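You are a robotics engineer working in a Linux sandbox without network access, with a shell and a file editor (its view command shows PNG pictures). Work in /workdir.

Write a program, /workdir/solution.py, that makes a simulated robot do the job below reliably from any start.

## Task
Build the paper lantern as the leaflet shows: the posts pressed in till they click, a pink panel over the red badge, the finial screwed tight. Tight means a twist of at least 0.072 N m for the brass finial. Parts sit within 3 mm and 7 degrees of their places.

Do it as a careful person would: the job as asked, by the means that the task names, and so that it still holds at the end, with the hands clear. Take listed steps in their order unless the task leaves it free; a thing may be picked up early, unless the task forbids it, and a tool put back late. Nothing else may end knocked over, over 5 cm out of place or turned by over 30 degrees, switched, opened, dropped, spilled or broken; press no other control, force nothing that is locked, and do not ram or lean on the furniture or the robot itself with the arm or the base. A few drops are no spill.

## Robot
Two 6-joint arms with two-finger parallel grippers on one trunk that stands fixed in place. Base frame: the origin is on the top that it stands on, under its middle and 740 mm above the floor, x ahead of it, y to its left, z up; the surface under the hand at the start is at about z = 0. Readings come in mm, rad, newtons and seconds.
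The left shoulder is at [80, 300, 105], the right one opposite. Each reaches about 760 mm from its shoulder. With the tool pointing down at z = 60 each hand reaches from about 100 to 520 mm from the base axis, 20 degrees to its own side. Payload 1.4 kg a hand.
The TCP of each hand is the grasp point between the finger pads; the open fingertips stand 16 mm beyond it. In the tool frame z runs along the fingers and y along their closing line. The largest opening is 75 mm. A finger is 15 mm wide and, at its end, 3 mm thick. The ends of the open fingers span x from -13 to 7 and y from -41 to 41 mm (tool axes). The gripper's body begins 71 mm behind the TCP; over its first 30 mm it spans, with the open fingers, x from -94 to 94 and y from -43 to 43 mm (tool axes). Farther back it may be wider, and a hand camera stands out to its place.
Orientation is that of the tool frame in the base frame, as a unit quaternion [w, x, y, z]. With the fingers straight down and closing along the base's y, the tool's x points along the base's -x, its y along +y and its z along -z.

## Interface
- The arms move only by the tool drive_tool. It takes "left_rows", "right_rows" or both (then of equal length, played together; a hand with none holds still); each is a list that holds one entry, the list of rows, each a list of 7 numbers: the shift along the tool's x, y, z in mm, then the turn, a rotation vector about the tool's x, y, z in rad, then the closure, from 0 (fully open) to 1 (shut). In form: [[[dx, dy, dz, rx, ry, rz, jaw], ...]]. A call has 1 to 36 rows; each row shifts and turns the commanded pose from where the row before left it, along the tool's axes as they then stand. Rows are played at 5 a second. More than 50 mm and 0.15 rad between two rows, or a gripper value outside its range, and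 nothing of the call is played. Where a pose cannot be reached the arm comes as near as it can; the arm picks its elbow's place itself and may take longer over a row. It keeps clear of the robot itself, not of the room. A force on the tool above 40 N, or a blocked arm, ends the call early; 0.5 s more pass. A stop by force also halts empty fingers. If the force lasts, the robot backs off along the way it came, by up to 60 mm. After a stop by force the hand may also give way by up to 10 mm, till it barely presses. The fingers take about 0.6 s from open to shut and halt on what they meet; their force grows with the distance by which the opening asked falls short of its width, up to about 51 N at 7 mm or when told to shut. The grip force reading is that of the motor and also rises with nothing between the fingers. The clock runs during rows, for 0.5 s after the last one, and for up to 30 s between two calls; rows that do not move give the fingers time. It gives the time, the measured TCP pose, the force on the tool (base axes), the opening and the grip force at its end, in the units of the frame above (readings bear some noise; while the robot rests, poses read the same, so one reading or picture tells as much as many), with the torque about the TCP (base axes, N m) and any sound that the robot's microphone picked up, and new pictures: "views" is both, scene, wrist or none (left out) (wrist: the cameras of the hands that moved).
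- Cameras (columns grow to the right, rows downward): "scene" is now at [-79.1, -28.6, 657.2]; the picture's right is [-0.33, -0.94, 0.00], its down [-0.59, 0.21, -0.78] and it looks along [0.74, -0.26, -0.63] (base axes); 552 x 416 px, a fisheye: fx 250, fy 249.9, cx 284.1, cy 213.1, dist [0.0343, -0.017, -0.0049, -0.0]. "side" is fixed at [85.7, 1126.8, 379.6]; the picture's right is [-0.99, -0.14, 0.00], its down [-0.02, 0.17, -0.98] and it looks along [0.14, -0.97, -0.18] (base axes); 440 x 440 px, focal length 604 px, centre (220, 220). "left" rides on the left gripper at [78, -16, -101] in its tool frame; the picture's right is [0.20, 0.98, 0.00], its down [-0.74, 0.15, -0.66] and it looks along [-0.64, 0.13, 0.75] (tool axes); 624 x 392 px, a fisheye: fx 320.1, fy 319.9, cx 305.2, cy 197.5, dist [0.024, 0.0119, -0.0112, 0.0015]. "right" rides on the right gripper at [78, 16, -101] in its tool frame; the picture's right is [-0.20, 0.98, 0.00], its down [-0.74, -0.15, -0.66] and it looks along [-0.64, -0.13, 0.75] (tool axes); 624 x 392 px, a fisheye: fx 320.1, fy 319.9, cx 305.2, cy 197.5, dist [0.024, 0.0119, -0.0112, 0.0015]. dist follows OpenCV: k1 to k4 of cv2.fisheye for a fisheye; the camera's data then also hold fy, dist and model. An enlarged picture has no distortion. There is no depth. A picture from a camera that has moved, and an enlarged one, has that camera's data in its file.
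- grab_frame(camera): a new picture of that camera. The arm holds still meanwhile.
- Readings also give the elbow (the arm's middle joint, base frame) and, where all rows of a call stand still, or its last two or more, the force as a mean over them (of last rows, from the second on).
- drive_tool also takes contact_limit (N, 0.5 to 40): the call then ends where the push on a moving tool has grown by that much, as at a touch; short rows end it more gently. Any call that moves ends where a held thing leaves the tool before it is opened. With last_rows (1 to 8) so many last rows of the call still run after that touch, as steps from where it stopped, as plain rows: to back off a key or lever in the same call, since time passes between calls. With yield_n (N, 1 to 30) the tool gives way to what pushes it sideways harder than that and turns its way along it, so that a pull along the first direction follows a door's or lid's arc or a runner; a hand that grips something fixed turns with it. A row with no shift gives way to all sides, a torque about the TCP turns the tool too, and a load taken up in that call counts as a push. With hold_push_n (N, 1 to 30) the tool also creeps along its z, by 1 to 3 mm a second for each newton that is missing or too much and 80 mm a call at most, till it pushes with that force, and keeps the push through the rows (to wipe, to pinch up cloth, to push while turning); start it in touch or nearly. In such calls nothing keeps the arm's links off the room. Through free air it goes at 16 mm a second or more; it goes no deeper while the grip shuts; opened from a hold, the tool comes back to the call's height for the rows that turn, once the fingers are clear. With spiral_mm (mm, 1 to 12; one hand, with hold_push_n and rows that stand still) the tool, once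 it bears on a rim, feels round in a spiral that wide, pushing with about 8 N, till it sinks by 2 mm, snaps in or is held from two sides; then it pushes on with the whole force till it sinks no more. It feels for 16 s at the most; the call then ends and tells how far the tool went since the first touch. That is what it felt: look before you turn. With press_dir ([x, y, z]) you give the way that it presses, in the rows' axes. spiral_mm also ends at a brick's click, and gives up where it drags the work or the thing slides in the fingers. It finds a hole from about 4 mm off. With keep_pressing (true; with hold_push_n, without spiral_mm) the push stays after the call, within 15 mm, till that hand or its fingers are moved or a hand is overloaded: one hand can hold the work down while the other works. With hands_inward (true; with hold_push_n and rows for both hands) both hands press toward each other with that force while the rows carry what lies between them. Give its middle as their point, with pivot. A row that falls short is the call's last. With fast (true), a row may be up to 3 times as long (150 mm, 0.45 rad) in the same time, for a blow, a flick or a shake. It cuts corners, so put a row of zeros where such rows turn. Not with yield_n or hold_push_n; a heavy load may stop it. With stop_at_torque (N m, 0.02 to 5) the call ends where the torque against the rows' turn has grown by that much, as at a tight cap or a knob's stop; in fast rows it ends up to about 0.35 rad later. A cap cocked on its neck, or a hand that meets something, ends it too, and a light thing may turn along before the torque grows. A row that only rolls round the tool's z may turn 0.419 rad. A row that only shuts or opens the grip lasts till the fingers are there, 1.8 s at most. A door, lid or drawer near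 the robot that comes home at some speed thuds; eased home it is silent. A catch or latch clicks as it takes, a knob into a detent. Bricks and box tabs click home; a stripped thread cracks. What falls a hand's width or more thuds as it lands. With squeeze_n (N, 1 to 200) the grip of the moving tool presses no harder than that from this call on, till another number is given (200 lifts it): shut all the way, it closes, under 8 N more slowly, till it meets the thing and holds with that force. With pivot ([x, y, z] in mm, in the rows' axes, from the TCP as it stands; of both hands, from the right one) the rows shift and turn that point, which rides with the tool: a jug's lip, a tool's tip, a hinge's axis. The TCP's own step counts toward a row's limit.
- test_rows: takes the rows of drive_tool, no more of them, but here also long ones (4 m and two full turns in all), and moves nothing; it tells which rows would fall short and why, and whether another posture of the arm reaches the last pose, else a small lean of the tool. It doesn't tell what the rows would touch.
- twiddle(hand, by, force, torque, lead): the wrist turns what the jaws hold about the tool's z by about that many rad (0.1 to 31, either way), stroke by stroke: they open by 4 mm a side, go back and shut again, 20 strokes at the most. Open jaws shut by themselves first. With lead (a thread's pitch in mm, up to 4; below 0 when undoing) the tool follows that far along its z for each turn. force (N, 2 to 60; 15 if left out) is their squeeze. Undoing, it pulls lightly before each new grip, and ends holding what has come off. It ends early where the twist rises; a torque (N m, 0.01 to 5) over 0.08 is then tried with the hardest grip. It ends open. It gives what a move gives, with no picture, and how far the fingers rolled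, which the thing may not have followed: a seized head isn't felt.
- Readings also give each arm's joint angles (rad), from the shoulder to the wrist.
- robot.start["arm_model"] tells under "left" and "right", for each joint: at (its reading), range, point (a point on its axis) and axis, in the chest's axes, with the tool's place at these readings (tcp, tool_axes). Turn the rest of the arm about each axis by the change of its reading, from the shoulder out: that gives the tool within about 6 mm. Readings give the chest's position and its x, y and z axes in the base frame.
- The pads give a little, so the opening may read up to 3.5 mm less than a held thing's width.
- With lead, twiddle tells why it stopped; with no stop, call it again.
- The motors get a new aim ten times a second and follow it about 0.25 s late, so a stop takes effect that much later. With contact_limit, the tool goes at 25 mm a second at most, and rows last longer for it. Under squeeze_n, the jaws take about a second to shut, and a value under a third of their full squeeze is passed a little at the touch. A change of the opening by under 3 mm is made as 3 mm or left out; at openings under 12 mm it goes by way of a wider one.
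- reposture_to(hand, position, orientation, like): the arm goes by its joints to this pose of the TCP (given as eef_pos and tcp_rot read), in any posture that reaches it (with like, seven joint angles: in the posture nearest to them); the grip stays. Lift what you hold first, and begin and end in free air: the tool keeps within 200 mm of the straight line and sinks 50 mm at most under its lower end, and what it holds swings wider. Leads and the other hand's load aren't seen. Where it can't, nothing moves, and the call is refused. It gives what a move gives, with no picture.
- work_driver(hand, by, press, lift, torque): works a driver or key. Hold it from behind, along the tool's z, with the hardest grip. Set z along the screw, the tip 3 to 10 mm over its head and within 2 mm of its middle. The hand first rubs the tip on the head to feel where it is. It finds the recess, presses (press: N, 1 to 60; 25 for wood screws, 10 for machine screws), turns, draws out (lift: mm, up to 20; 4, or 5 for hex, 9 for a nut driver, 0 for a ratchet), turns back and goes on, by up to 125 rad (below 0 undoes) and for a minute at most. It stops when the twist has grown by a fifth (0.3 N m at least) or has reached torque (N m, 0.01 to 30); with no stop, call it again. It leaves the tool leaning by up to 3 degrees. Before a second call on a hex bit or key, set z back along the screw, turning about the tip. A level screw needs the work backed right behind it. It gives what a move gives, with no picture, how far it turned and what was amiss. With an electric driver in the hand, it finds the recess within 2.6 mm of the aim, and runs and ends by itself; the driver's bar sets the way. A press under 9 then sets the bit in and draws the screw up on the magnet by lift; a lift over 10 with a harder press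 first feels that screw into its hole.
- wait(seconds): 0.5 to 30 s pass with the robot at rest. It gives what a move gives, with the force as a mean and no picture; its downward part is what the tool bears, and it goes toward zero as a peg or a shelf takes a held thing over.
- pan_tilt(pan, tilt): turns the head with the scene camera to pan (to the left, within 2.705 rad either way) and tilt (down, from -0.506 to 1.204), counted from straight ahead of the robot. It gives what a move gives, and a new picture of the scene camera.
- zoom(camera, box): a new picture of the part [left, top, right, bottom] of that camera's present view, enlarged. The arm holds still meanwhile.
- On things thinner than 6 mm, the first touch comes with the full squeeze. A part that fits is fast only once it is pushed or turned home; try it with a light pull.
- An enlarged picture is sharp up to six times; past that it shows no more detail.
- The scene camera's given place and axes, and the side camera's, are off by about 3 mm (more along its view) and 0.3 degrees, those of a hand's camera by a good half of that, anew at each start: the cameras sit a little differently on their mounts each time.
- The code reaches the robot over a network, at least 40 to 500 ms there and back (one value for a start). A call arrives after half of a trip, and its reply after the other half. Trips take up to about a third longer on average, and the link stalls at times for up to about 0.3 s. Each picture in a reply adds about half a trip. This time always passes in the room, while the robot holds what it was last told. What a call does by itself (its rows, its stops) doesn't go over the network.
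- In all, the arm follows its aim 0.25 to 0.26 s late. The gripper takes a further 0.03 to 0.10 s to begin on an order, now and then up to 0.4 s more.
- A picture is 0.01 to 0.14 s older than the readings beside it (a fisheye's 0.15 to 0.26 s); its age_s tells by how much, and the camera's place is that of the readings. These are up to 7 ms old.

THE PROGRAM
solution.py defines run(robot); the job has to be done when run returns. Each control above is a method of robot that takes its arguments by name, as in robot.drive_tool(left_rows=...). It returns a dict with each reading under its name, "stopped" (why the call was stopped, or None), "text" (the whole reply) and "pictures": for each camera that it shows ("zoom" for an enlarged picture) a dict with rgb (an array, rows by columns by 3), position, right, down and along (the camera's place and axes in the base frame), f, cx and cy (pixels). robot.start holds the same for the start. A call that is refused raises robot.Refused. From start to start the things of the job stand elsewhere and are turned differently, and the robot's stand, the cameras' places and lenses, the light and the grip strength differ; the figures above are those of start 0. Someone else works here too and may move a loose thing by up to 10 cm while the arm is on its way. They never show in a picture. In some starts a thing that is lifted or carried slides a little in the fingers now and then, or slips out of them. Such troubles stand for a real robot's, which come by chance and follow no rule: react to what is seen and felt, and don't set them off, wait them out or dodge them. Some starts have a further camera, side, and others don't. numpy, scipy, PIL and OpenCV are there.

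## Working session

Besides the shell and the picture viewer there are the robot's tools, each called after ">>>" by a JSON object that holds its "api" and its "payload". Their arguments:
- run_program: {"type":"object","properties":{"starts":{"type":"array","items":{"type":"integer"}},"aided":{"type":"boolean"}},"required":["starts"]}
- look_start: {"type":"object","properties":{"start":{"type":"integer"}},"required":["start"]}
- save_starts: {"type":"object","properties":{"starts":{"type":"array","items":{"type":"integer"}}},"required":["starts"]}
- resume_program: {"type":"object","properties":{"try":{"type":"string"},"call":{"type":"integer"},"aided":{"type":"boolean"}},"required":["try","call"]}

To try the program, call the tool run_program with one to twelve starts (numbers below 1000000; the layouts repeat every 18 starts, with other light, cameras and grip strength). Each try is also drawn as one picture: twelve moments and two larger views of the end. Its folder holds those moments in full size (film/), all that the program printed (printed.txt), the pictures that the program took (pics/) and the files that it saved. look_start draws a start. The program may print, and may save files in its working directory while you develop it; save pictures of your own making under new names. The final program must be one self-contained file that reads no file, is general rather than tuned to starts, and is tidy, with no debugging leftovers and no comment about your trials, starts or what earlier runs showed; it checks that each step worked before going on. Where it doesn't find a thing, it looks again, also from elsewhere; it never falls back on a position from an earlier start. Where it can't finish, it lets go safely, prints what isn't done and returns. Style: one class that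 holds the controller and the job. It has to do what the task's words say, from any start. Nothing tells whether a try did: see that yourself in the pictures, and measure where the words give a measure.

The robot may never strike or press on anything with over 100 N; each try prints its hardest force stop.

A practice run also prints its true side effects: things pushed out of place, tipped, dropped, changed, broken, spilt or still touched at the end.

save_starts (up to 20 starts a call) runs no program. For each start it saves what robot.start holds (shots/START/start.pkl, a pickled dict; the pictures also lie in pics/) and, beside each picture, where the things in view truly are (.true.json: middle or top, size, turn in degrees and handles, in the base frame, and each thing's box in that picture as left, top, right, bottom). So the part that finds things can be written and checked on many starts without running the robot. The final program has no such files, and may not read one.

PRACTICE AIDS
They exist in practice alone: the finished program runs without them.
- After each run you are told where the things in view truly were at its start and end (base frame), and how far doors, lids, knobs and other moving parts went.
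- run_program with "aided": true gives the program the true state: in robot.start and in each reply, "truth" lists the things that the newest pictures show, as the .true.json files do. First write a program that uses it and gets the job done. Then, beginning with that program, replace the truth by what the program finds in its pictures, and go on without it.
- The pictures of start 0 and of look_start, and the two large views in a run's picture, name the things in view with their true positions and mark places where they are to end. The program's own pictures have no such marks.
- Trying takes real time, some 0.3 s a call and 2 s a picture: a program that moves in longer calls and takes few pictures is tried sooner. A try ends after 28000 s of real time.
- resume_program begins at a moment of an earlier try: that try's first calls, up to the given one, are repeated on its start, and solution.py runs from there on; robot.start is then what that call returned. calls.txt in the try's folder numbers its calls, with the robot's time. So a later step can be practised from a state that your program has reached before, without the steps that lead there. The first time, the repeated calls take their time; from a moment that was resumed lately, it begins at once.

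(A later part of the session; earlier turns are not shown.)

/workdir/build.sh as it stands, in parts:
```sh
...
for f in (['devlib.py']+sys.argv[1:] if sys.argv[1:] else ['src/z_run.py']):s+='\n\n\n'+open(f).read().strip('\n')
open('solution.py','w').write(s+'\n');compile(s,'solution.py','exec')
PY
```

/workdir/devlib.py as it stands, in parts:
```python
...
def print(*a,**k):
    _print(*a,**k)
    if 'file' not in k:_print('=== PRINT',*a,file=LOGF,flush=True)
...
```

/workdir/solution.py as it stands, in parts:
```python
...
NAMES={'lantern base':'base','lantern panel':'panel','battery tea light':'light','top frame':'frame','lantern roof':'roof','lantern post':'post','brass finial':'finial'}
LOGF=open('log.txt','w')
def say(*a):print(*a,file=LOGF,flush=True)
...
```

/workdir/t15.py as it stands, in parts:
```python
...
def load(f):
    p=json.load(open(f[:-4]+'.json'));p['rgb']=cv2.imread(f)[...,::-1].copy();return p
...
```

```bash
cd /workdir && grep -E "===|placed|truth|lower|lined|sighted|SLOT|heard|TWIST|STROKE False" runs/028_start44/log.txt | cut -c1-150 | awk '/pick frame/{p=1} p||/===|SLOT/' | grep -vE "truth finial" | head -150
```

```text
#30 t62 === pick light right tilt 44 z 26
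#39 t78 === place light
#43 t84 === MOVED light 2.6 0.8 -0.4 | 0.5 -0.5 -0.3
#62 t133 === pick post 1 left tilt 8 z 88
#71 t149 === place post 1
#84 t168 === pick post 2 left tilt 8 z 88
#92 t181 === place post 2
#104 t202 === pick post 3 left tilt 8 z 88
#112 t217 === place post 3
#135 t253 === pick post 4 left tilt 12 z 88
#144 t266 === place post 4
#159 t289 === pick pink panel 1 left tilt 20 z 96
#168 t304 === place pink panel 1
#172 t313 === MOVED pink panel 1 -2.5 0.3 -5.0 | 0.1 0.4 -0.3
#175 t322    SLOT True rel 0.1 0.6 100.6 | -4.6 5.0 -0.1
#183 t333 === pick pink panel 2 left tilt 32 z 80
#191 t352 === place pink panel 2
#195 t360 === MOVED pink panel 2 -4.9 0.2 -2.3 | -0.0 2.8 -0.3
#198 t369    SLOT True rel 0.6 0.5 98.8 | 0.1 2.5 -0.1
#206 t380 === pick green panel 3 left tilt 36 z 95
#217 t402 === place green panel 3
#221 t409 === MOVED green panel 3 -2.0 0.4 -0.3 | 0.1 0.1 -0.0
#227 t422    SLOT True rel -0.4 0.1 99.5 | 0.0 2.7 0.2
#235 t433 === pick green panel 4 left tilt 36 z 95
#248 t454 === place green panel 4
#251 t459 === MOVED green panel 4 -2.0 -0.2 1.5 | -0.1 0.3 0.0
#256 t471    SLOT True rel 0.2 0.2 99.5 | -0.1 2.8 0.5
#265 t487 === pick frame left tilt 24 z 41
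#273 t504 === place frame
#277 t514    sighted True rel 1.1 -0.7 12.9 | -0.2 0.2 -0.3
   truth frame [313.0, 244.0, 182.0] 118.0 0 est 313.0 245.1 182.1 -62.3 0.3
#280 t522    lined [0. 0.] rel -0.2 -0.4 10.4 | 0.1 0.2 -0.2
#281 t524    lower (0,) rel 0.5 -0.1 0.6 | -0.1 -0.0 0.2
#282 t524    lower (np.int64(0),) rel 0.5 -0.2 0.8 | 0.3 -0.4 0.0
#288 t530 placed frame 0.2 -0.0 -0.1 | -0.1 -0.1 0.1
   truth frame [313.0, 244.0, 169.0] 118.0 0 est 313.2 246.1 169.0 -62.0 0.1
#288 t530 === pick roof left tilt 44 z 54
#296 t545 === place roof
#300 t552    sighted True rel -1.0 -0.8 65.3 | 0.0 0.1 -0.1
   truth roof [313.0, 244.0, 232.0] 118.0 0 est 312.5 245.0 232.0 27.9 0.1
#302 t557    lined [0. 0.] rel -0.3 -0.1 62.5 | 0.3 0.2 -0.2
#303 t559    lower (49,) rel -0.1 -0.4 48.0 | -0.2 0.0 0.2
#304 t560    lower (26,) rel 0.8 -0.0 24.9 | 0.1 -0.3 0.0
#305 t562    lower (np.int64(0),) rel 1.0 -2.3 12.6 | -2.0 -1.2 0.1
=== PRINT the roof sticks
#305 t562 === place roof
#306 t566    lower (70,) rel -0.0 0.2 68.0 | 0.1 -0.0 -0.3
#309 t567    sighted True rel 0.9 0.0 67.8 | -0.1 -0.2 0.3
   truth roof [314.0, 245.0, 234.0] 118.0 0 est 313.8 246.9 234.5 28.3 0.2
#312 t574    lined [0. 0.] rel -0.1 -0.1 64.2 | -0.1 0.0 0.0
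#313 t576    lower (49,) rel 0.5 0.4 48.5 | 0.1 0.0 0.0
#314 t578    lower (26,) rel 0.7 -0.7 25.6 | -0.4 -0.2 0.2
#315 t580    lower (np.int64(0),) rel 0.5 -3.0 12.8 | -2.2 -1.6 -0.4
=== PRINT the roof sticks
#315 t580 === place roof
#316 t583    lower (70,) rel -0.6 -1.4 67.8 | -0.4 -0.0 0.4
#319 t584    sighted True rel -1.0 -1.4 66.7 | -0.4 0.2 0.2
   truth roof [313.0, 243.0, 233.0] 118.0 0 est 313.0 244.8 233.3 28.2 0.4
#323 t593    lined [0. 0.] rel -0.6 0.4 63.7 | -0.0 0.1 0.0
#324 t595    lower (49,) rel 0.4 0.3 49.9 | -0.0 -0.2 -0.1
#325 t597    lower (26,) rel -0.8 -3.9 26.7 | -0.7 -0.1 0.1
#326 t599    lower (np.int64(0),) rel 7.1 -5.4 22.9 | -3.3 -3.4 0.1
=== PRINT the roof sticks
#326 t599 === place roof
#327 t602    lower (70,) rel 0.4 -1.1 67.8 | -0.2 -0.1 0.1
#330 t603    sighted True rel -1.4 0.1 65.3 | 0.3 0.5 0.1
   truth roof [313.0, 244.0, 232.0] 118.0 1 est 312.4 245.8 231.9 28.0 0.6
#331 t607    lined [0. 0.] rel -0.1 0.2 61.8 | 0.3 0.1 0.1
#332 t608    lower (49,) rel -1.1 -1.2 46.5 | -0.0 0.4 -0.2
#333 t610    lower (26,) rel 0.2 -1.0 22.5 | 0.1 0.2 -0.1
#334 t612    lower (np.int64(0),) rel 0.6 -0.8 1.2 | -0.5 -0.2 0.3
#340 t618 placed roof 0.1 -0.8 0.1 | 0.1 0.0 0.1
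   truth roof [315.0, 244.0, 167.0] 118.0 0 est 314.4 245.7 166.8 27.9 0.2
#342 t632 === pick finial right tilt 80 z 10
#346 t638 === LOSE finial
=== PRINT the finial is not where it was
#357 t647 === pick finial right tilt 56 z 13
#369 t678 === LOSE finial
#373 t687 === pick finial left tilt 28 z 18
#389 t718    sighted True rel 1.9 6.2 10.6 | -1.0 -0.3 -0.1
#392 t724    lined [3.89 3.89] rel 2.9 3.6 9.3 | 0.3 0.1 -0.1
#393 t726    lower (1,) rel 3.8 2.5 8.1 | -1.8 0.2 0.1
#395 t728    lower (14,) rel 3.4 3.1 10.4 | -0.5 -0.2 -0.1
#398 t728    sighted True rel 3.3 2.8 9.8 | -0.4 -0.2 0.1
#401 t734    lined [0. 0.] rel 0.4 0.5 11.7 | -0.0 0.1 0.1
#402 t736    lower (1,) rel 0.7 0.2 6.5 | -0.6 -0.1 -0.0
#408 t742    sighted True rel -0.2 -0.2 5.6 | 0.1 -0.0 -0.1
#428 t790    sighted True rel -0.4 -0.5 4.3 | 0.2 -0.1 -0.1
#448 t838    sighted True rel -0.7 -0.9 3.1 | 0.3 -0.1 -0.1
#467 t887    sighted True rel -0.8 -1.0 2.0 | 0.3 -0.1 -0.1
#487 t939    sighted True rel -1.4 -1.7 0.7 | 0.5 -0.3 -0.1
#509 t993    sighted True rel -1.5 -1.9 -0.5 | 0.6 -0.4 -0.1
#521 t1024    TWIST 0.059 w 32.9
#522 t1026    TWIST 0.063 w 32.9
#523 t1027    TWIST 0.079 w 32.9
#524 t1028    TWIST 0.103 w 32.9
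#525 t1029    TWIST 0.073 w 32.9
#526 t1031    TWIST 0.038 w 32.9
#529 t1035    TWIST 0.073 w 23.1
#530 t1036    TWIST 0.115 w 23.1
#531 t1037    TWIST 0.104 w 23.1
#532 t1039    TWIST 0.140 w 23.1
#533 t1040    TWIST 0.087 w 23.1
#534 t1041    TWIST 0.129 w 23.1
#535 t1042    TWIST 0.120 w 23.1
#536 t1044    TWIST 0.081 w 23.1
#543 t1061    TWIST 0.066 w 33.1
#544 t1062    TWIST 0.062 w 33.1
#545 t1064    TWIST 0.070 w 33.1
#546 t1065    TWIST 0.048 w 33.1
#547 t1066    TWIST 0.117 w 33.1
#548 t1067    TWIST 0.058 w 33.1
#552 t1073    TWIST 0.076 w 23.1
#553 t1074    TWIST 0.106 w 23.1
#554 t1076    TWIST 0.095 w 23.1
#555 t1077    TWIST 0.101 w 23.1
#556 t1078    TWIST 0.101 w 23.1
#557 t1079    TWIST 0.110 w 23.1
#558 t1080    TWIST 0.109 w 23.1
#559 t1082    TWIST 0.151 w 23.1
#563 t1087    TWIST 0.181 w 22.6
#564 t1089    TWIST 0.103 w 22.6
#565 t1090    TWIST 0.117 w 22.6
#566 t1091    TWIST 0.101 w 22.6
#567 t1092    TWIST 0.119 w 22.6
#568 t1093    TWIST 0.185 w 22.6
#569 t1095    TWIST 0.194 w 22.2
=== PRINT The lantern is built.
=== PRINT calls 574 pics 140 clock 1108.7 real 1724
```

```bash
cd /workdir && for r in 028_start44 028_start40; do echo $r; grep -E "truth finial|STROKE|stopped|TWIST" runs/$r/log.txt | cut -c1-110 | awk '/TWIST/{n++; next} {if(n)print "   ",n,"twists"; n=0; print}' | tail -32; done; python - <<'P'
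import pickle
for r in ('028_start44',):
    L=pickle.load(open(f'/workdir/runs/{r}/log.pkl','rb'))
    for c,n,k,rep in L[-62:-3]:
        if n=='drive_tool':
            s='left' if 'left_rows' in k else 'right'
            print(c,len(k[s+'_rows'][0]),{a:b for a,b in k.items() if 'rows' not in a},rep[s+'_joint angles'],rep[s+'_wrist_torque'],rep.get(s+'_mean force'),rep[s+'_width'],rep[s+'_grasp_force'])
P
```

```text
028_start44
   truth finial [312.0, 249.0, 216.0] 136.0 1 est 311.4 250.7 216.8 83.0 0.5
#405 t742    STROKE True h 5.32
   truth finial [314.0, 245.0, 213.0] 44.0 0 est 314.0 246.9 212.5 82.9 0.1
#412 t754    STROKE True h 5.55
#417 t766    STROKE True h 5.29
#421 t778    STROKE True h 5.02
#425 t790    STROKE True h 4.76
   truth finial [314.0, 245.0, 212.0] 28.0 0 est 314.0 246.6 211.3 82.8 0.3
#432 t803    STROKE True h 4.28
#436 t814    STROKE True h 4.01
#440 t825    STROKE True h 3.75
#445 t838    STROKE True h 3.49
   truth finial [314.0, 245.0, 211.0] 9.0 0 est 314.5 246.2 210.1 82.9 0.4
#452 t852    STROKE True h 3.12
#456 t864    STROKE True h 2.85
#460 t876    STROKE True h 2.59
#464 t887    STROKE True h 2.33
   truth finial [314.0, 245.0, 210.0] -2.0 0 est 314.5 246.1 209.0 82.9 0.4
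#472 t902    STROKE True h 1.96
#476 t915    STROKE True h 1.70
#480 t927    STROKE True h 1.43
#484 t939    STROKE True h 1.17
   truth finial [314.0, 245.0, 209.0] -20.0 0 est 315.1 245.4 207.7 82.9 0.7
#493 t955    STROKE True h 0.68
#498 t967    STROKE True h 0.41
#502 t980    STROKE True h 0.15
#506 t993    STROKE True h 0.00
   truth finial [314.0, 245.0, 208.0] -39.0 0 est 315.3 245.3 206.5 82.8 0.8
#513 t1006    STROKE True h 0.00
#518 t1020    STROKE True h 0.00
    14 twists
#541 t1057    STROKE True h 0.00
028_start40
#492 t809    STROKE True h 5.11
#496 t822    STROKE True h 4.86
#500 t834    STROKE True h 4.61
   truth finial [277.0, -168.0, 212.0] 148.0 0 est 273.5 -169.6 211.5 92.2 0.3
#507 t845    STROKE True h 4.31
#512 t856    STROKE True h 4.06
#516 t868    STROKE True h 3.81
#520 t879    STROKE True h 3.56
   truth finial [277.0, -168.0, 211.0] 151.0 0 est 273.8 -169.4 210.4 92.3 0.4
#527 t891    STROKE True h 3.20
#531 t902    STROKE True h 2.95
#537 t914    STROKE True h 2.70
#542 t926    STROKE True h 2.45
   truth finial [277.0, -168.0, 210.0] 153.0 0 est 273.6 -169.6 209.6 92.3 0.5
#549 t939    STROKE True h 2.37
#554 t950    STROKE True h 2.12
#558 t961    STROKE True h 1.87
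#563 t972    STROKE True h 1.62
   truth finial [277.0, -168.0, 209.0] 155.0 0 est 273.8 -169.7 208.4 92.2 0.5
#570 t984    STROKE True h 1.24
#574 t995    STROKE True h 0.99
#578 t1006    STROKE True h 0.74
#582 t1017    STROKE True h 0.49
   truth finial [277.0, -168.0, 208.0] 154.0 0 est 274.4 -169.8 207.3 92.2 0.7
#589 t1030    STROKE True h 0.13
#594 t1043    STROKE True h 0.00
#598 t1054    STROKE True h 0.00
#602 t1066    STROKE True h 0.00
    14 twists
   truth finial [277.0, -168.0, 207.0] 162.0 0 est 274.4 -169.2 206.7 92.2 0.7
#628 t1101    STROKE True h 0.00
#632 t1113    STROKE True h 0.00
513 2 {} [0.059, -0.161, 0.0, 1.639, 1.382, 1.164, -0.873] [-0.02, -0.09, 0.02] [-2.9, -0.85, -2.7] 32.8 0.1
514 15 {} [0.342, -0.136, 0.0, 1.606, 1.429, 1.965, 0.941] [-0.07, -0.03, -0.07] None 32.8 0.1
515 2 {} [0.344, -0.136, 0.0, 1.606, 1.429, 1.965, 0.944] [-0.05, 0.03, -0.03] None 32.8 0.2
516 2 {'squeeze_n': 18} [0.347, -0.129, 0.0, 1.6, 1.436, 1.97, 0.948] [-0.04, -0.1, 0.01] [-2.39, 1.91, -1.18] 23.1 16.0
517 15 {'stop_at_torque': 0.09} [0.059, -0.157, 0.0, 1.634, 1.391, 1.169, -0.871] [0.05, -0.07, 0.09] None 22.9 15.0
518 2 {} [0.059, -0.157, 0.0, 1.634, 1.393, 1.169, -0.876] [0.02, -0.02, 0.04] [-2.89, -1.57, -2.56] 32.9 0.0
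519 10 {} [0.246, -0.248, 0.0, 1.717, 1.237, 1.691, 0.251] [-0.05, -0.03, -0.08] None 32.9 0.1
520 2 {} [0.251, -0.244, 0.0, 1.717, 1.237, 1.696, 0.258] [-0.04, 0.03, -0.06] None 32.9 0.1
521 3 {} [0.246, -0.25, 0.0, 1.723, 1.23, 1.674, 0.204] [-0.02, 0.02, 0.04] [2.77, -2.51, 2.71] 32.9 0.1
522 3 {} [0.227, -0.26, 0.0, 1.73, 1.223, 1.641, 0.147] [0.0, 0.01, 0.05] [-0.58, -1.7, -0.28] 32.9 0.0
523 3 {} [0.218, -0.255, 0.0, 1.731, 1.216, 1.613, 0.093] [0.02, 0.07, 0.07] [-1.34, -1.41, 0.42] 32.9 0.2
524 3 {} [0.211, -0.257, 0.0, 1.731, 1.216, 1.585, 0.033] [0.03, 0.04, 0.09] [1.77, -2.32, 1.44] 32.9 0.1
525 3 {} [0.192, -0.26, 0.0, 1.73, 1.216, 1.548, -0.021] [0.04, 0.01, 0.06] [-0.93, -1.78, -3.42] 32.9 0.1
526 3 {} [0.183, -0.262, 0.0, 1.73, 1.216, 1.524, -0.077] [0.04, 0.02, 0.03] [2.12, -2.22, 2.43] 32.9 0.0
527 5 {} [0.253, -0.244, 0.0, 1.716, 1.239, 1.698, 0.258] [-0.04, -0.02, -0.03] None 32.9 0.0
528 2 {'squeeze_n': 28} [0.257, -0.244, 0.0, 1.716, 1.239, 1.707, 0.262] [-0.02, -0.13, -0.02] [-2.08, 1.61, -0.95] 23.1 24.5
529 3 {} [0.239, -0.258, 0.0, 1.731, 1.22, 1.672, 0.202] [0.11, 0.03, 0.06] [2.35, -2.18, 4.65] 23.1 25.4
530 3 {} [0.23, -0.267, 0.0, 1.738, 1.211, 1.644, 0.148] [0.07, 0.04, 0.1] [2.1, -2.48, 4.31] 23.1 24.9
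531 3 {} [0.216, -0.265, 0.0, 1.738, 1.21, 1.609, 0.094] [0.06, 0.01, 0.09] [-1.52, -2.02, 2.86] 23.1 24.8
532 3 {} [0.209, -0.264, 0.0, 1.738, 1.21, 1.587, 0.045] [0.01, -0.13, 0.13] [-2.63, -1.14, 1.8] 23.1 25.5
533 3 {} [0.197, -0.264, 0.0, 1.738, 1.21, 1.553, -0.01] [0.02, -0.01, 0.08] [-1.46, -0.75, 1.81] 23.1 25.3
534 3 {} [0.187, -0.264, 0.0, 1.738, 1.208, 1.524, -0.07] [0.05, -0.03, 0.12] [-0.05, -1.49, 3.56] 23.1 25.1
535 3 {} [0.176, -0.264, 0.0, 1.74, 1.208, 1.496, -0.124] [0.06, -0.03, 0.11] [0.21, -1.83, 4.36] 23.1 25.3
536 3 {} [0.162, -0.262, 0.0, 1.74, 1.211, 1.459, -0.182] [0.02, -0.07, 0.07] [-0.9, -1.49, 2.17] 23.1 25.0
537 2 {} [0.162, -0.255, 0.0, 1.74, 1.215, 1.459, -0.183] [0.01, -0.02, 0.08] [-0.57, -1.0, 1.45] 33.1 0.1
538 11 {} [0.353, -0.129, 0.0, 1.604, 1.431, 1.977, 0.949] [-0.01, -0.04, -0.04] None 33.1 0.0
539 2 {'squeeze_n': 18} [0.349, -0.129, 0.0, 1.604, 1.433, 1.977, 0.948] [-0.01, -0.05, 0.02] [-2.12, 1.13, -1.42] 23.0 16.3
540 15 {'stop_at_torque': 0.09} [0.063, -0.159, 0.0, 1.639, 1.386, 1.168, -0.867] [0.02, -0.06, 0.06] None 23.1 16.6
541 2 {} [0.065, -0.157, 0.0, 1.639, 1.386, 1.168, -0.867] [-0.04, 0.03, 0.04] [-3.03, -0.68, -2.51] 33.1 0.2
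542 11 {} [0.255, -0.244, 0.0, 1.719, 1.234, 1.703, 0.262] [-0.04, -0.05, -0.09] None 33.1 0.0
543 3 {} [0.241, -0.253, 0.0, 1.726, 1.225, 1.665, 0.204] [0.01, 0.07, 0.05] [3.68, -1.88, 4.0] 33.1 0.0
544 3 {} [0.232, -0.257, 0.0, 1.726, 1.223, 1.641, 0.154] [0.04, 0.06, 0.05] [1.35, -1.63, 1.76] 33.1 0.0
545 3 {} [0.218, -0.26, 0.0, 1.73, 1.218, 1.611, 0.096] [0.02, 0.01, 0.06] [0.04, -1.63, 0.37] 33.1 0.1
546 3 {} [0.208, -0.258, 0.0, 1.731, 1.216, 1.581, 0.038] [0.01, 0.03, 0.04] [-0.45, -1.23, 1.3] 33.1 0.0
547 3 {} [0.201, -0.255, 0.0, 1.731, 1.218, 1.557, -0.016] [0.01, -0.06, 0.11] [0.42, -1.22, 1.82] 33.1 0.0
548 3 {} [0.188, -0.258, 0.0, 1.731, 1.215, 1.525, -0.068] [0.0, 0.02, 0.05] [2.67, -2.14, 2.6] 33.1 0.0
549 5 {} [0.251, -0.241, 0.0, 1.716, 1.236, 1.698, 0.257] [-0.02, -0.04, -0.02] None 33.1 0.0
550 2 {} [0.255, -0.251, 0.0, 1.719, 1.239, 1.7, 0.262] [-0.05, -0.03, -0.1] None 33.1 0.0
551 2 {'squeeze_n': 28} [0.257, -0.251, 0.0, 1.721, 1.239, 1.705, 0.264] [-0.15, 0.01, -0.01] [2.47, 1.03, 2.01] 23.1 24.7
552 3 {} [0.239, -0.265, 0.0, 1.735, 1.22, 1.67, 0.206] [0.04, 0.07, 0.06] [1.4, -2.26, 6.06] 23.1 25.4
553 3 {} [0.227, -0.265, 0.0, 1.735, 1.218, 1.639, 0.148] [0.09, 0.04, 0.09] [-1.43, -1.99, 4.47] 23.1 25.4
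554 3 {} [0.22, -0.269, 0.0, 1.74, 1.211, 1.616, 0.098] [0.07, 0.03, 0.08] [-0.54, -1.93, 6.54] 23.1 25.6
555 3 {} [0.208, -0.274, 0.0, 1.744, 1.206, 1.583, 0.042] [0.01, 0.11, 0.09] [0.46, -1.56, 6.99] 23.1 25.1
556 3 {} [0.195, -0.272, 0.0, 1.744, 1.206, 1.552, -0.014] [0.05, -0.02, 0.09] [-1.89, -1.05, 3.4] 23.1 25.3
557 3 {} [0.187, -0.272, 0.0, 1.744, 1.208, 1.524, -0.068] [-0.1, -0.01, 0.1] [-2.71, -0.67, 2.55] 23.1 25.4
558 3 {} [0.176, -0.272, 0.0, 1.744, 1.208, 1.494, -0.124] [0.0, -0.01, 0.1] [-1.74, -0.76, 2.98] 23.1 25.7
559 3 {} [0.164, -0.265, 0.0, 1.735, 1.218, 1.466, -0.176] [0.05, -0.13, 0.13] [-3.69, -1.49, -0.18] 23.1 25.8
560 2 {} [0.162, -0.262, 0.0, 1.735, 1.218, 1.461, -0.183] [-0.02, -0.05, 0.05] [-1.5, -1.12, -0.74] 33.1 0.0
561 6 {} [0.253, -0.251, 0.0, 1.723, 1.234, 1.698, 0.26] [-0.02, -0.01, -0.07] None 33.1 0.1
562 2 {'squeeze_n': 38} [0.255, -0.246, 0.0, 1.717, 1.239, 1.703, 0.264] [-0.08, -0.1, -0.07] [-0.88, 1.62, -0.6] 22.6 33.8
563 3 {} [0.239, -0.265, 0.0, 1.738, 1.216, 1.676, 0.216] [0.1, 0.09, 0.16] [2.2, -3.29, 4.44] 22.6 33.7
564 3 {} [0.227, -0.269, 0.0, 1.744, 1.208, 1.641, 0.152] [0.13, 0.08, 0.09] [-0.07, -1.96, 4.8] 22.6 33.5
565 3 {} [0.22, -0.267, 0.0, 1.742, 1.208, 1.616, 0.098] [-0.05, 0.06, 0.11] [-2.45, -0.56, 1.21] 22.6 33.6
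566 3 {} [0.208, -0.269, 0.0, 1.744, 1.206, 1.585, 0.044] [0.01, 0.02, 0.09] [0.28, -1.69, 5.25] 22.6 33.7
567 3 {} [0.197, -0.269, 0.0, 1.744, 1.206, 1.555, -0.012] [0.04, 0.04, 0.11] [-0.32, -1.31, 4.23] 22.6 33.7
568 3 {} [0.187, -0.267, 0.0, 1.744, 1.206, 1.525, -0.061] [0.05, 0.02, 0.17] [-0.87, -2.02, 3.08] 22.6 33.3
569 3 {} [0.169, -0.267, 0.0, 1.742, 1.21, 1.489, -0.115] [0.0, -0.03, 0.18] [-1.84, -1.46, 1.69] 22.2 32.1
570 2 {} [0.169, -0.264, 0.0, 1.745, 1.21, 1.487, -0.129] [-0.06, -0.03, 0.07] [-0.21, -1.16, 2.13] 33.2 0.0
571 2 {} [0.169, -0.26, 0.0, 1.745, 1.211, 1.487, -0.131] [-0.04, -0.03, 0.03] [-1.01, -0.31, -0.09] 36.2 0.0
```

```bash
cd /workdir && sed -n '/=== pick light/,/#49 /p' runs/028_start40/log.txt | cut -c1-210; sed -n '/=== pick frame/,/#371 /p' runs/028_start40/log.txt | cut -c1-210; grep -h MOVED runs/02[3-8]*/log.txt | cut -c1-100
```

```text
#34 t66 === pick light right tilt 8 z 29
   #35 t74 r move 29 at 333.1 -651.8 83.9 qerr -0.0 -8.6 9.5 -0.1 -2.3 -0.6 way [-1  1 -1  1 -1 -1] trim 0.0 0.0 0.0 0.0 0.0 0.0 off -0.9 1.7 1.3 F -3.3 5.6 -2.1 w 57.9
   #36 t74 see right camera light True sc 0.78 sh 288 su 11 d 8.4 -10.0 -0.1 | -0.6 -0.2 0.3 cpu 0.16
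   #37 t76 r move 1 at 340.5 -661.4 77.4 qerr -0.6 -9.2 18.3 -17.3 2.9 1.4 way [ 1  1 -1  1  1 -1] trim 0.0 4.3 -4.7 0.0 1.1 0.3 off -0.2 -0.9 -0.6 F -4.6 6.5 -3.1 w 57.9
   #38 t78 r move 7 at 345.2 -666.4 28.5 qerr -1.2 -4.8 9.3 -5.3 2.8 -0.3 way [ 1  1  1 -1  1 -1] trim 0.0 4.3 -4.7 0.0 1.1 0.3 off -1.2 -0.0 -0.2 F -5.9 8.0 -1.3 w 57.9
   #39 t78 see right camera light True sc 0.80 sh 383 su 7 d 0.9 -0.2 -3.8 | 0.7 0.3 0.4 cpu 0.13
   #40 t79 r move 1 at 348.6 -668.2 29.0 qerr 1.1 -0.5 -5.2 0.1 -0.1 0.2 way [ 1  1 -1  1 -1 -1] trim 0.6 6.7 -9.4 2.7 -0.3 0.4 off 1.2 -0.7 1.5 F -7.5 11.0 -2.5 w 57.9
   #41 t80 r move 1 at 347.2 -666.6 27.1 qerr 1.1 3.0 -3.8 6.2 -0.1 -3.4 way [-1  1  1  1 -1 -1] trim 0.0 6.9 -6.8 2.6 -0.2 0.3 off -0.1 0.8 -0.3 F 0.3 -0.2 2.1 w 57.9
   #43 t84 r move 7 at 345.1 -665.1 52.9 qerr -1.1 -0.1 0.2 -2.6 -0.2 -5.5 way [-1  1 -1  1 -1 -1] trim 0.0 6.9 -6.8 2.6 -0.2 0.3 off -0.2 -0.9 -0.1 F -4.6 6.5 -1.8 w 36.5
#43 t84 === place light
   #44 t88 r move 15 at 466.1 -332.2 168.3 qerr 2.4 11.0 0.7 9.5 -2.4 3.7 way [ 1 -1  1 -1 -1 -1] trim 0.0 4.2 -4.1 1.6 -0.1 0.2 off -1.4 1.6 -5.1 F 3.1 -1.1 3.1 w 36.5
   #45 t91 r move 12 at 272.6 -170.5 61.2 qerr -1.1 7.1 3.4 -1.7 2.0 5.0 way [ 1 -1  1 -1  1  1] trim 0.0 2.5 -2.5 0.9 -0.1 0.1 off -0.5 -0.8 -2.4 F 5.0 1.8 2.0 w 36.5
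   #48 t93 see scene base True sc 0.75 sh 1265 su 2 d -0.5 -0.3 0.1 | 0.0 0.0 0.1 cpu 0.21
   #48 t93 see right camera base True sc 0.85 sh 1058 su 3 d -0.9 1.2 0.1 | 0.1 0.0 -0.0 cpu 0.12
   #48 t93 see scene light True sc 0.93 sh 112 su 2 d 2.5 -2.8 7.0 | 0.0 0.2 0.7 cpu 0.03
   #48 t93 see right camera light True sc 0.79 sh 254 su 1 d 0.2 0.2 0.3 | 0.3 0.4 0.7 cpu 0.11
#48 t93 === MOVED light 2.8 -2.7 7.0 | 0.3 0.6 1.5
#48 t93    sighted True rel 0.8 -1.3 24.7 | 0.7 1.1 1.2
   truth light [278.0, -167.0, 63.0] -26.0 1 est 275.7 -167.6 62.2 83.8 1.2
   #49 t96 r move 5 at 267.7 -172.0 50.0 qerr 1.6 9.2 -1.5 4.3 -2.3 4.7 way [-1  1  1 -1 -1  1] trim 0.0 2.5 -2.5 0.9 -0.1 0.1 off -1.4 0.2 -1.6 F -0.3 0.0 1.3 w 36.5
#357 t604 === pick frame right tilt 20 z 41
   #358 t608 r move 5 at 254.9 -265.4 183.4 qerr -4.6 -4.4 5.5 -6.8 -8.8 -7.2 way [-1  1 -1  1 -1  1] trim -1.8 3.4 3.1 -12.9 -1.4 -4.6 off 0.3 0.4 -0.6 F -1.4 0.4 -3.6 w 29.8
   #359 t612 r move 17 at 187.6 -426.4 93.3 qerr -15.0 -5.8 7.7 -0.1 -3.3 -21.0 way [-1  1  1 -1 -1  1] trim -1.1 2.0 1.8 -7.7 -0.8 -2.8 off -3.6 -0.1 -1.5 F 0.1 0.9 1.9 w 29.8
   #360 t612 see right camera frame True sc 0.83 sh 1395 su 1 d 0.1 -0.1 0.6 | 0.2 -0.1 -0.1 cpu 0.10
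   #361 t613 r move 1 at 190.1 -425.5 93.3 qerr -3.5 -1.3 7.7 -2.9 -1.7 -4.3 way [ 1  1 -1  1  1  1] trim 6.4 4.9 -2.0 -7.7 0.8 7.7 off -1.1 0.6 -2.0 F -3.3 1.1 -2.2 w 29.8
   #362 t615 r move 7 at 193.4 -443.2 47.1 qerr -11.5 5.8 0.6 2.2 -5.3 -8.4 way [-1  1  1 -1 -1 -1] trim 6.4 4.9 -2.0 -7.7 0.8 7.7 off -2.0 -0.0 -1.3 F 1.1 1.2 3.0 w 29.8
   #363 t615 see right camera frame True sc 0.84 sh 1727 su 1 d 0.1 -0.4 0.2 | -0.1 0.0 0.1 cpu 0.09
   #364 t616 r move 1 at 196.0 -443.4 49.3 qerr -2.8 -4.4 0.4 -2.4 -3.7 0.3 way [ 1 -1 -1 -1  1  1] trim 12.2 2.0 -2.3 -8.8 3.5 11.9 off 0.5 -0.5 0.7 F 0.1 -1.6 -0.7 w 29.8
   #366 t619 r move 6 at 196.2 -444.1 73.9 qerr 0.2 0.4 1.8 -4.5 1.8 -0.3 way [ 1 -1 -1  1  1  1] trim 12.2 2.0 -2.3 -8.8 3.5 11.9 off 0.2 -0.6 -0.4 F 1.0 -1.0 -3.1 w 4.8
#366 t619 === place frame
   #367 t624 r move 21 at 319.7 -214.7 236.5 qerr 6.9 -5.7 9.5 1.2 0.2 9.1 way [ 1  1 -1  1 -1 -1] trim 7.3 1.2 -1.4 -5.3 2.1 7.2 off -2.7 1.6 -1.9 F -1.7 1.3 -3.4 w 4.8
   #368 t627 r move 9 at 284.8 -168.2 207.2 qerr 2.5 -26.2 -12.3 -46.9 29.6 0.5 way [ 1  1  1  1 -1 -1] trim 4.4 0.7 -0.8 -3.2 1.3 4.3 off 11.2 1.7 11.6 F 1.3 -3.3 6.3 w 4.8
   #370 t627 see right camera base True sc 0.63 sh 564 su 0 d -1.2 -1.3 -0.0 | -0.0 -0.0 0.8 cpu 0.36
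   #370 t627 see scene base True sc 0.76 sh 3098 su 11 d 1.1 0.9 -0.0 | -0.0 -0.0 -0.6 cpu 0.20
   #370 t627 see scene frame True sc 0.88 sh 1773 su 22 d 0.6 -0.5 -20.3 | -0.0 -0.2 -2.9 cpu 0.39
   #370 t627 see right camera frame True sc 0.80 sh 1398 su 10 d 0.1 -0.0 -3.3 | -0.1 -0.2 -0.1 cpu 0.23
#370 t627 === MOVED frame 0.7 -0.5 -23.4 | -0.1 -0.4 -3.0
#370 t627    sighted True rel 1.1 17.7 4.4 | 5.1 0.1 -3.9
   truth frame [292.0, -167.0, 174.0] 94.0 5 est 288.3 -168.5 173.4 -86.3 5.1
   #371 t632 r move 5 at 272.3 -169.1 213.8 qerr 6.4 4.0 -3.4 6.6 3.1 2.4 way [-1 -1  1 -1 -1 -1] trim 4.4 0.7 -0.8 -3.2 1.3 4.3 off -1.2 0.6 -0.2 F 2.2 2.0 3.4 w 4.8
#226 t495 === MOVED pink panel 1 0.4 -0.1 2.4 | -0.0 -0.1 -0.1
#356 t770 === MOVED roof -0.5 0.3 -2.3 | 0.2 0.4 -0.2
#93 t193 === MOVED light 0.1 -0.5 3.8 | 0.6 1.2 0.4
#133 t260 === MOVED post 1 0.3 0.9 -2.9 | -0.8 0.2 0.6
#143 t275 === MOVED base -0.3 10.4 0.0 | 0.0 0.0 -1.0
#143 t275 === MOVED post 1 -0.4 2.7 0.7 | 2.0 0.4 0.1
#39 t78 === MOVED light 0.6 3.5 2.3 | 2.1 -1.5 1.5
#262 t480 === MOVED pink panel 1 2.0 0.1 -6.9 | -0.2 -1.8 -0.1
#346 t649 === MOVED green panel 4 0.3 0.3 -3.6 | 0.1 0.6 0.3
#375 t709 === MOVED frame 0.7 -2.8 -0.5 | -0.1 0.0 0.2
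#399 t749 === MOVED roof 0.3 3.1 -4.2 | 0.9 -0.3 0.5
#48 t92 === MOVED light 0.5 -0.4 1.3 | 1.2 1.3 0.2
#236 t402 === MOVED pink panel 1 2.2 0.5 0.5 | 0.2 -0.9 0.2
#250 t426 === MOVED base 0.1 11.9 -0.0 | 0.0 -0.0 -0.0
#250 t426 === MOVED pink panel 1 2.3 -5.8 -8.1 | -0.7 0.5 -0.0
#267 t462 === MOVED pink panel 1 -3.9 -0.1 2.0 | -0.0 0.7 0.2
#48 t93 === MOVED light 2.8 -2.7 7.0 | 0.3 0.6 1.5
#133 t219 === MOVED light -1.1 1.1 0.5 | 5.9 5.4 -0.1
#141 t232 === MOVED light -0.5 0.7 -5.0 | 1.9 1.5 -0.8
#162 t263 === MOVED post 1 -0.2 0.2 -2.7 | 1.0 0.1 0.0
#210 t338 === MOVED post 3 -0.4 -2.1 -2.4 | -0.7 0.2 0.0
#315 t536 === MOVED green panel 3 -2.6 0.0 -0.0 | 0.1 0.6 -0.0
#370 t627 === MOVED frame 0.7 -0.5 -23.4 | -0.1 -0.4 -3.0
#380 t644 === MOVED frame 1.8 -2.3 0.1 | -2.3 -2.0 1.4
#43 t84 === MOVED light 2.6 0.8 -0.4 | 0.5 -0.5 -0.3
#172 t313 === MOVED pink panel 1 -2.5 0.3 -5.0 | 0.1 0.4 -0.3
#195 t360 === MOVED pink panel 2 -4.9 0.2 -2.3 | -0.0 2.8 -0.3
#221 t409 === MOVED green panel 3 -2.0 0.4 -0.3 | 0.1 0.1 -0.0
#251 t459 === MOVED green panel 4 -2.0 -0.2 1.5 | -0.1 0.3 0.0
```

```bash
cd /workdir && for r in 018 019 020; do echo == $r; grep -vE "move|see " runs/${r}_start1/log.txt | cut -c1-150 | tail -42; done; python - <<'P'
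import sys,pickle
sys.argv=['x']
src=open('/workdir/solution.py').read().replace("LOGF=open('log.txt','w')","LOGF=open('/dev/null','w')")
import types
m=types.ModuleType('solution');sys.modules['solution']=m;exec(src,m.__dict__)
for r in('028_start40','028_start44'):
    try:
        c,d=pickle.load(open(f'/workdir/runs/{r}/ck_end.pkl','rb'));s=d['strokes'];print(r,s.tilt,s.headings[[0,-1]]/m.DEG,len(s.headings))
    except Exception as e:print(e)
P
```

```text
== 018
#449 t758 checkpoint s2 call 449
#450 t762 STROKE 3 torque [0.12, -0.08, 0.05] missed -3.0 0.8 11.4 -3.7 4.3 3.7 grip 6.3 h 4.2
#453 t770 checkpoint s3 call 453
#454 t773 STROKE 4 torque [0.07, 0.02, 0.06] missed -2.1 2.7 9.5 -0.8 1.6 3.2 grip 5.9 h 4.1
#457 t781 checkpoint s4 call 457
#458 t784 STROKE 5 torque [0.1, 0.0, 0.02] missed -4.1 -0.9 15.9 -8.7 2.1 -1.5 grip 6.3 h 4.2
#461 t792 checkpoint s5 call 461
#462 t796 STROKE 6 torque [0.1, 0.0, 0.08] missed -3.5 4.2 8.3 -1.3 4.2 3.4 grip 6.7 h 3.6
#465 t803 checkpoint s6 call 465
#466 t807 STROKE 7 torque [0.11, -0.03, 0.06] missed -4.2 2.8 6.0 2.1 -2.2 -0.5 grip 5.7 h 2.5
#469 t814 checkpoint s7 call 469
#470 t818 STROKE 8 torque [0.12, 0.0, 0.08] missed -5.1 -2.0 12.7 -3.0 -5.6 -3.5 grip 5.6 h 2.5
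#473 t825 checkpoint s8 call 473
#474 t829 STROKE 9 torque [0.04, -0.02, 0.08] missed -2.1 -1.0 16.2 -5.5 -0.6 -0.9 grip 5.6 h 3.3
#477 t836 checkpoint s9 call 477
#478 t840 STROKE 10 torque [0.11, -0.04, 0.06] missed -3.6 -2.1 19.0 -7.9 -0.7 -2.3 grip 6.6 h 3.4
#481 t847 checkpoint s10 call 481
#482 t851 STROKE 11 torque [0.12, -0.02, 0.12] missed -0.6 -1.8 17.1 -3.8 1.8 2.7 grip 6.9 h 2.8
#485 t856   height 4.0 base yaw -90.2 [('n base', [309.0, -114.0, 13.0], -90.0, 0), ('n roof', [311.0, -114.0, 167.0], 90.0, 0), ('finial', [310.0, -1
#486 t859 checkpoint s11 call 486
#487 t863 STROKE 12 torque [0.06, -0.02, 0.12] missed 1.1 1.0 15.7 -3.9 6.0 12.1 grip 8.0 h 2.9
#490 t869   height 4.0 base yaw -90.2 [('n base', [309.0, -114.0, 13.0], -90.0, 0), ('n roof', [311.0, -114.0, 167.0], 90.0, 0), ('finial', [310.0, -1
#491 t872 checkpoint s12 call 491
#492 t876 STROKE 13 torque [0.14, -0.06, 0.07] missed 0.9 -12.8 24.7 -9.0 -7.4 8.4 grip 4.1 h 1.1
#495 t881   height 3.9 base yaw -90.4 [('n base', [309.0, -114.0, 13.0], -90.0, 0), ('n roof', [310.0, -114.0, 167.0], 89.0, 0), ('finial', [310.0, -1
#496 t883 checkpoint s13 call 496
#497 t887 STROKE 14 torque [0.12, -0.05, 0.07] missed 0.2 -5.7 14.7 -3.3 1.3 10.9 grip 4.3 h 0.2
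#500 t892   height 3.9 base yaw -90.4 [('n base', [309.0, -114.0, 13.0], -90.0, 0), ('n roof', [310.0, -114.0, 167.0], 89.0, 0), ('finial', [310.0, -1
#501 t894 checkpoint s14 call 501
#502 t898 STROKE 15 torque [0.09, 0.01, 0.1] missed -3.9 -8.9 18.9 -6.7 -6.9 5.6 grip 3.6 h 0.3
#505 t903   height 3.9 base yaw -90.4 [('n base', [309.0, -114.0, 13.0], -90.0, 0), ('n roof', [310.0, -114.0, 167.0], 89.0, 0), ('finial', [310.0, -1
#506 t906 checkpoint s15 call 506
#507 t910 STROKE 16 torque [0.08, -0.04, 0.1] missed -4.4 -2.2 11.3 1.5 -8.4 6.2 grip 3.0 h 0.5
#510 t916   height 3.9 base yaw -90.4 [('n base', [309.0, -114.0, 13.0], -90.0, 0), ('n roof', [310.0, -114.0, 167.0], 89.0, 0), ('finial', [310.0, -1
#511 t919 checkpoint s16 call 511
#512 t923 STROKE 17 torque [0.09, -0.06, 0.07] missed -2.6 -0.9 11.4 -3.0 3.2 6.1 grip 5.4 h 0.6
#515 t928   height 3.9 base yaw -90.3 [('n base', [309.0, -114.0, 13.0], -90.0, 0), ('n roof', [310.0, -114.0, 167.0], 89.0, 0), ('finial', [310.0, -1
#516 t931 checkpoint s17 call 516
#517 t935 STROKE 18 torque [0.08, -0.01, 0.12] missed -1.9 -4.1 13.4 -2.7 -3.5 7.6 grip 5.3 h 0.3
#520 t940   height 3.9 base yaw -90.4 [('n base', [309.0, -114.0, 13.0], -90.0, 0), ('n roof', [310.0, -114.0, 167.0], 89.0, 0), ('finial', [310.0, -1
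#521 t944 checkpoint s18 call 521
#521 t944 checkpoint end call 521
== 019
#533 t962 STROKE 9 grip 9.8 0.11/4 0.14/2 0.15/13 0.15/6 0.16/5 0.13/5 0.14/9 0.13/12 0.16/8 0.09/10
#536 t969   height [('n base', [309.0, -114.0, 13.0], -90.0, 0), ('n roof', [310.0, -114.0, 167.0], 89.0, 0), ('finial', [310.0, -114.0, 207.0], 176.0
#548 t988 STROKE 14 grip 15.9 0.07/-0 0.12/3 0.12/4 0.17/14 0.21/13 0.18/7 0.11/5 0.20/17 0.19/16 0.11/10
#551 t994   height [('n base', [309.0, -114.0, 13.0], -90.0, 0), ('n roof', [310.0, -114.0, 167.0], 89.0, 0), ('finial', [310.0, -114.0, 207.0], 169.0
   #562 drive_tool ['stopped in row 4 (right hand): the held thing left the tool; the commanded pose is now the measured one']
Traceback (most recent call last):
  File "solution.py", line 1665, in guarded
    try:f(b)
        ~^^^
  File "solution.py", line 1683, in job
    r=b.follow(arm,path(H[j:j+1],-2),rest=2)
  File "solution.py", line 1629, in follow
    r=super().follow(arm,Q,*a,**k)
  File "solution.py", line 1017, in follow
    reply = self.play(arm, aims, rest, **options)
  File "solution.py", line 999, in play
    raise Setback(f'the {arm.side} arm was stopped: {reply["stopped"]}')
<run_path>.Setback: the right arm was stopped: stopped in row 4 (right hand): the held thing left the tool; the commanded pose is now the measured one

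#562 t1012 checkpoint end call 562
== 020
   #450 drive_tool ['stopped in row 3 (right hand): the torque grew by the amount asked; the commanded pose is now the measured one']
#451 t808    STROKE False h 1.40
#455 t813    TWIST 0.075 w 32.8
#456 t814    TWIST 0.093 w 32.8
#457 t816    TWIST 0.085 w 32.8
#458 t817    TWIST 0.037 w 32.8
#459 t818    TWIST 0.066 w 32.8
#460 t820    TWIST 0.067 w 32.8
#464 t826    TWIST 0.126 w 23.2
#465 t828    TWIST 0.122 w 23.2
#466 t830    TWIST 0.079 w 23.2
#467 t832    TWIST 0.112 w 23.2
#468 t834    TWIST 0.090 w 23.2
#469 t836    TWIST 0.035 w 23.2
#470 t837    TWIST 0.041 w 23.2
#471 t839    TWIST 0.115 w 23.2
#476 t853    STROKE True h 1.40
#480 t867    STROKE True h 1.11
#483 t867    sighted True rel 0.5 -1.4 0.7 | 0.3 0.2 0.0
   truth finial [310.0, -114.0, 208.0] 3.0 0 est 310.7 -115.5 208.1 88.2 0.3
#487 t883    STROKE True h 0.75
#491 t896    STROKE True h 0.46
#495 t909    STROKE True h 0.17
#499 t921    STROKE True h 0.00
#502 t921    sighted True rel 0.6 -1.8 -0.7 | 0.4 0.2 0.0
   truth finial [310.0, -114.0, 207.0] -55.0 0 est 311.1 -115.6 206.6 88.1 0.4
#506 t935    STROKE True h 0.00
#508 t940    TWIST 0.033 w 33.4
#509 t941    TWIST 0.063 w 33.4
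#510 t942    TWIST 0.073 w 33.4
#511 t943    TWIST 0.032 w 33.4
#512 t945    TWIST 0.061 w 33.4
#513 t946    TWIST 0.071 w 33.4
#516 t951    TWIST 0.162 w 22.8
#517 t952    TWIST 0.127 w 22.8
#518 t954    TWIST 0.140 w 22.8
#519 t955    TWIST 0.126 w 22.8
#520 t956    TWIST 0.157 w 22.8
#521 t958    TWIST 0.197 w 22.8
#522 t959    TWIST 0.258 w 22.8
   truth finial [310.0, -114.0, 207.0] -172.0 0 est 311.1 -115.6 207.3 88.1 0.4
#525 t963 checkpoint end call 525
028_start40 20 [ 77.51 -12.49] 13
028_start44 28 [ 38.04 -56.96] 14
```

```bash
cd /workdir && grep -E "height" runs/018_start1/log.txt | sed 's/.*height/height/' | cut -c1-200;  grep -E "height|STROKE" runs/019_start1/log.txt | cut -c1-220; grep -E "finial" runs/018_start1/log.txt | head -3 | cut -c1-200
```

```text
height 4.0 base yaw -90.2 [('n base', [309.0, -114.0, 13.0], -90.0, 0), ('n roof', [311.0, -114.0, 167.0], 90.0, 0), ('finial', [310.0, -114.0, 207.0], -16.0, 0)]
height 4.0 base yaw -90.2 [('n base', [309.0, -114.0, 13.0], -90.0, 0), ('n roof', [311.0, -114.0, 167.0], 90.0, 0), ('finial', [310.0, -113.0, 207.0], -107.0, 0)]
height 3.9 base yaw -90.4 [('n base', [309.0, -114.0, 13.0], -90.0, 0), ('n roof', [310.0, -114.0, 167.0], 89.0, 0), ('finial', [310.0, -114.0, 207.0], -144.0, 0)]
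height 3.9 base yaw -90.4 [('n base', [309.0, -114.0, 13.0], -90.0, 0), ('n roof', [310.0, -114.0, 167.0], 89.0, 0), ('finial', [310.0, -114.0, 207.0], -154.0, 0)]
height 3.9 base yaw -90.4 [('n base', [309.0, -114.0, 13.0], -90.0, 0), ('n roof', [310.0, -114.0, 167.0], 89.0, 0), ('finial', [310.0, -114.0, 207.0], -165.0, 0)]
height 3.9 base yaw -90.4 [('n base', [309.0, -114.0, 13.0], -90.0, 0), ('n roof', [310.0, -114.0, 167.0], 89.0, 0), ('finial', [310.0, -114.0, 207.0], -177.0, 0)]
height 3.9 base yaw -90.3 [('n base', [309.0, -114.0, 13.0], -90.0, 0), ('n roof', [310.0, -114.0, 167.0], 89.0, 0), ('finial', [310.0, -114.0, 207.0], -178.0, 0)]
height 3.9 base yaw -90.4 [('n base', [309.0, -114.0, 13.0], -90.0, 0), ('n roof', [310.0, -114.0, 167.0], 89.0, 0), ('finial', [310.0, -114.0, 207.0], -179.0, 0)]
#533 t962 STROKE 9 grip 9.8 0.11/4 0.14/2 0.15/13 0.15/6 0.16/5 0.13/5 0.14/9 0.13/12 0.16/8 0.09/10
#536 t969   height [('n base', [309.0, -114.0, 13.0], -90.0, 0), ('n roof', [310.0, -114.0, 167.0], 89.0, 0), ('finial', [310.0, -114.0, 207.0], 176.0, 0)]
#548 t988 STROKE 14 grip 15.9 0.07/-0 0.12/3 0.12/4 0.17/14 0.21/13 0.18/7 0.11/5 0.20/17 0.19/16 0.11/10
#551 t994   height [('n base', [309.0, -114.0, 13.0], -90.0, 0), ('n roof', [310.0, -114.0, 167.0], 89.0, 0), ('finial', [310.0, -114.0, 207.0], 169.0, 0)]
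   #485 t856 see right camera finial False sc 0.14 sh 265 su 0 d 0.0 -0.0 0.0 | -0.0 -0.0 0.0 cpu 0.18
#485 t856   height 4.0 base yaw -90.2 [('n base', [309.0, -114.0, 13.0], -90.0, 0), ('n roof', [311.0, -114.0, 167.0], 90.0, 0), ('finial', [310.0, -114.0, 207.0], -16.0, 0)]
   #490 t869 see right camera finial False sc 0.23 sh 270 su 2 d 0.0 0.0 -0.0 | 0.0 -0.0 -0.0 cpu 0.19
```

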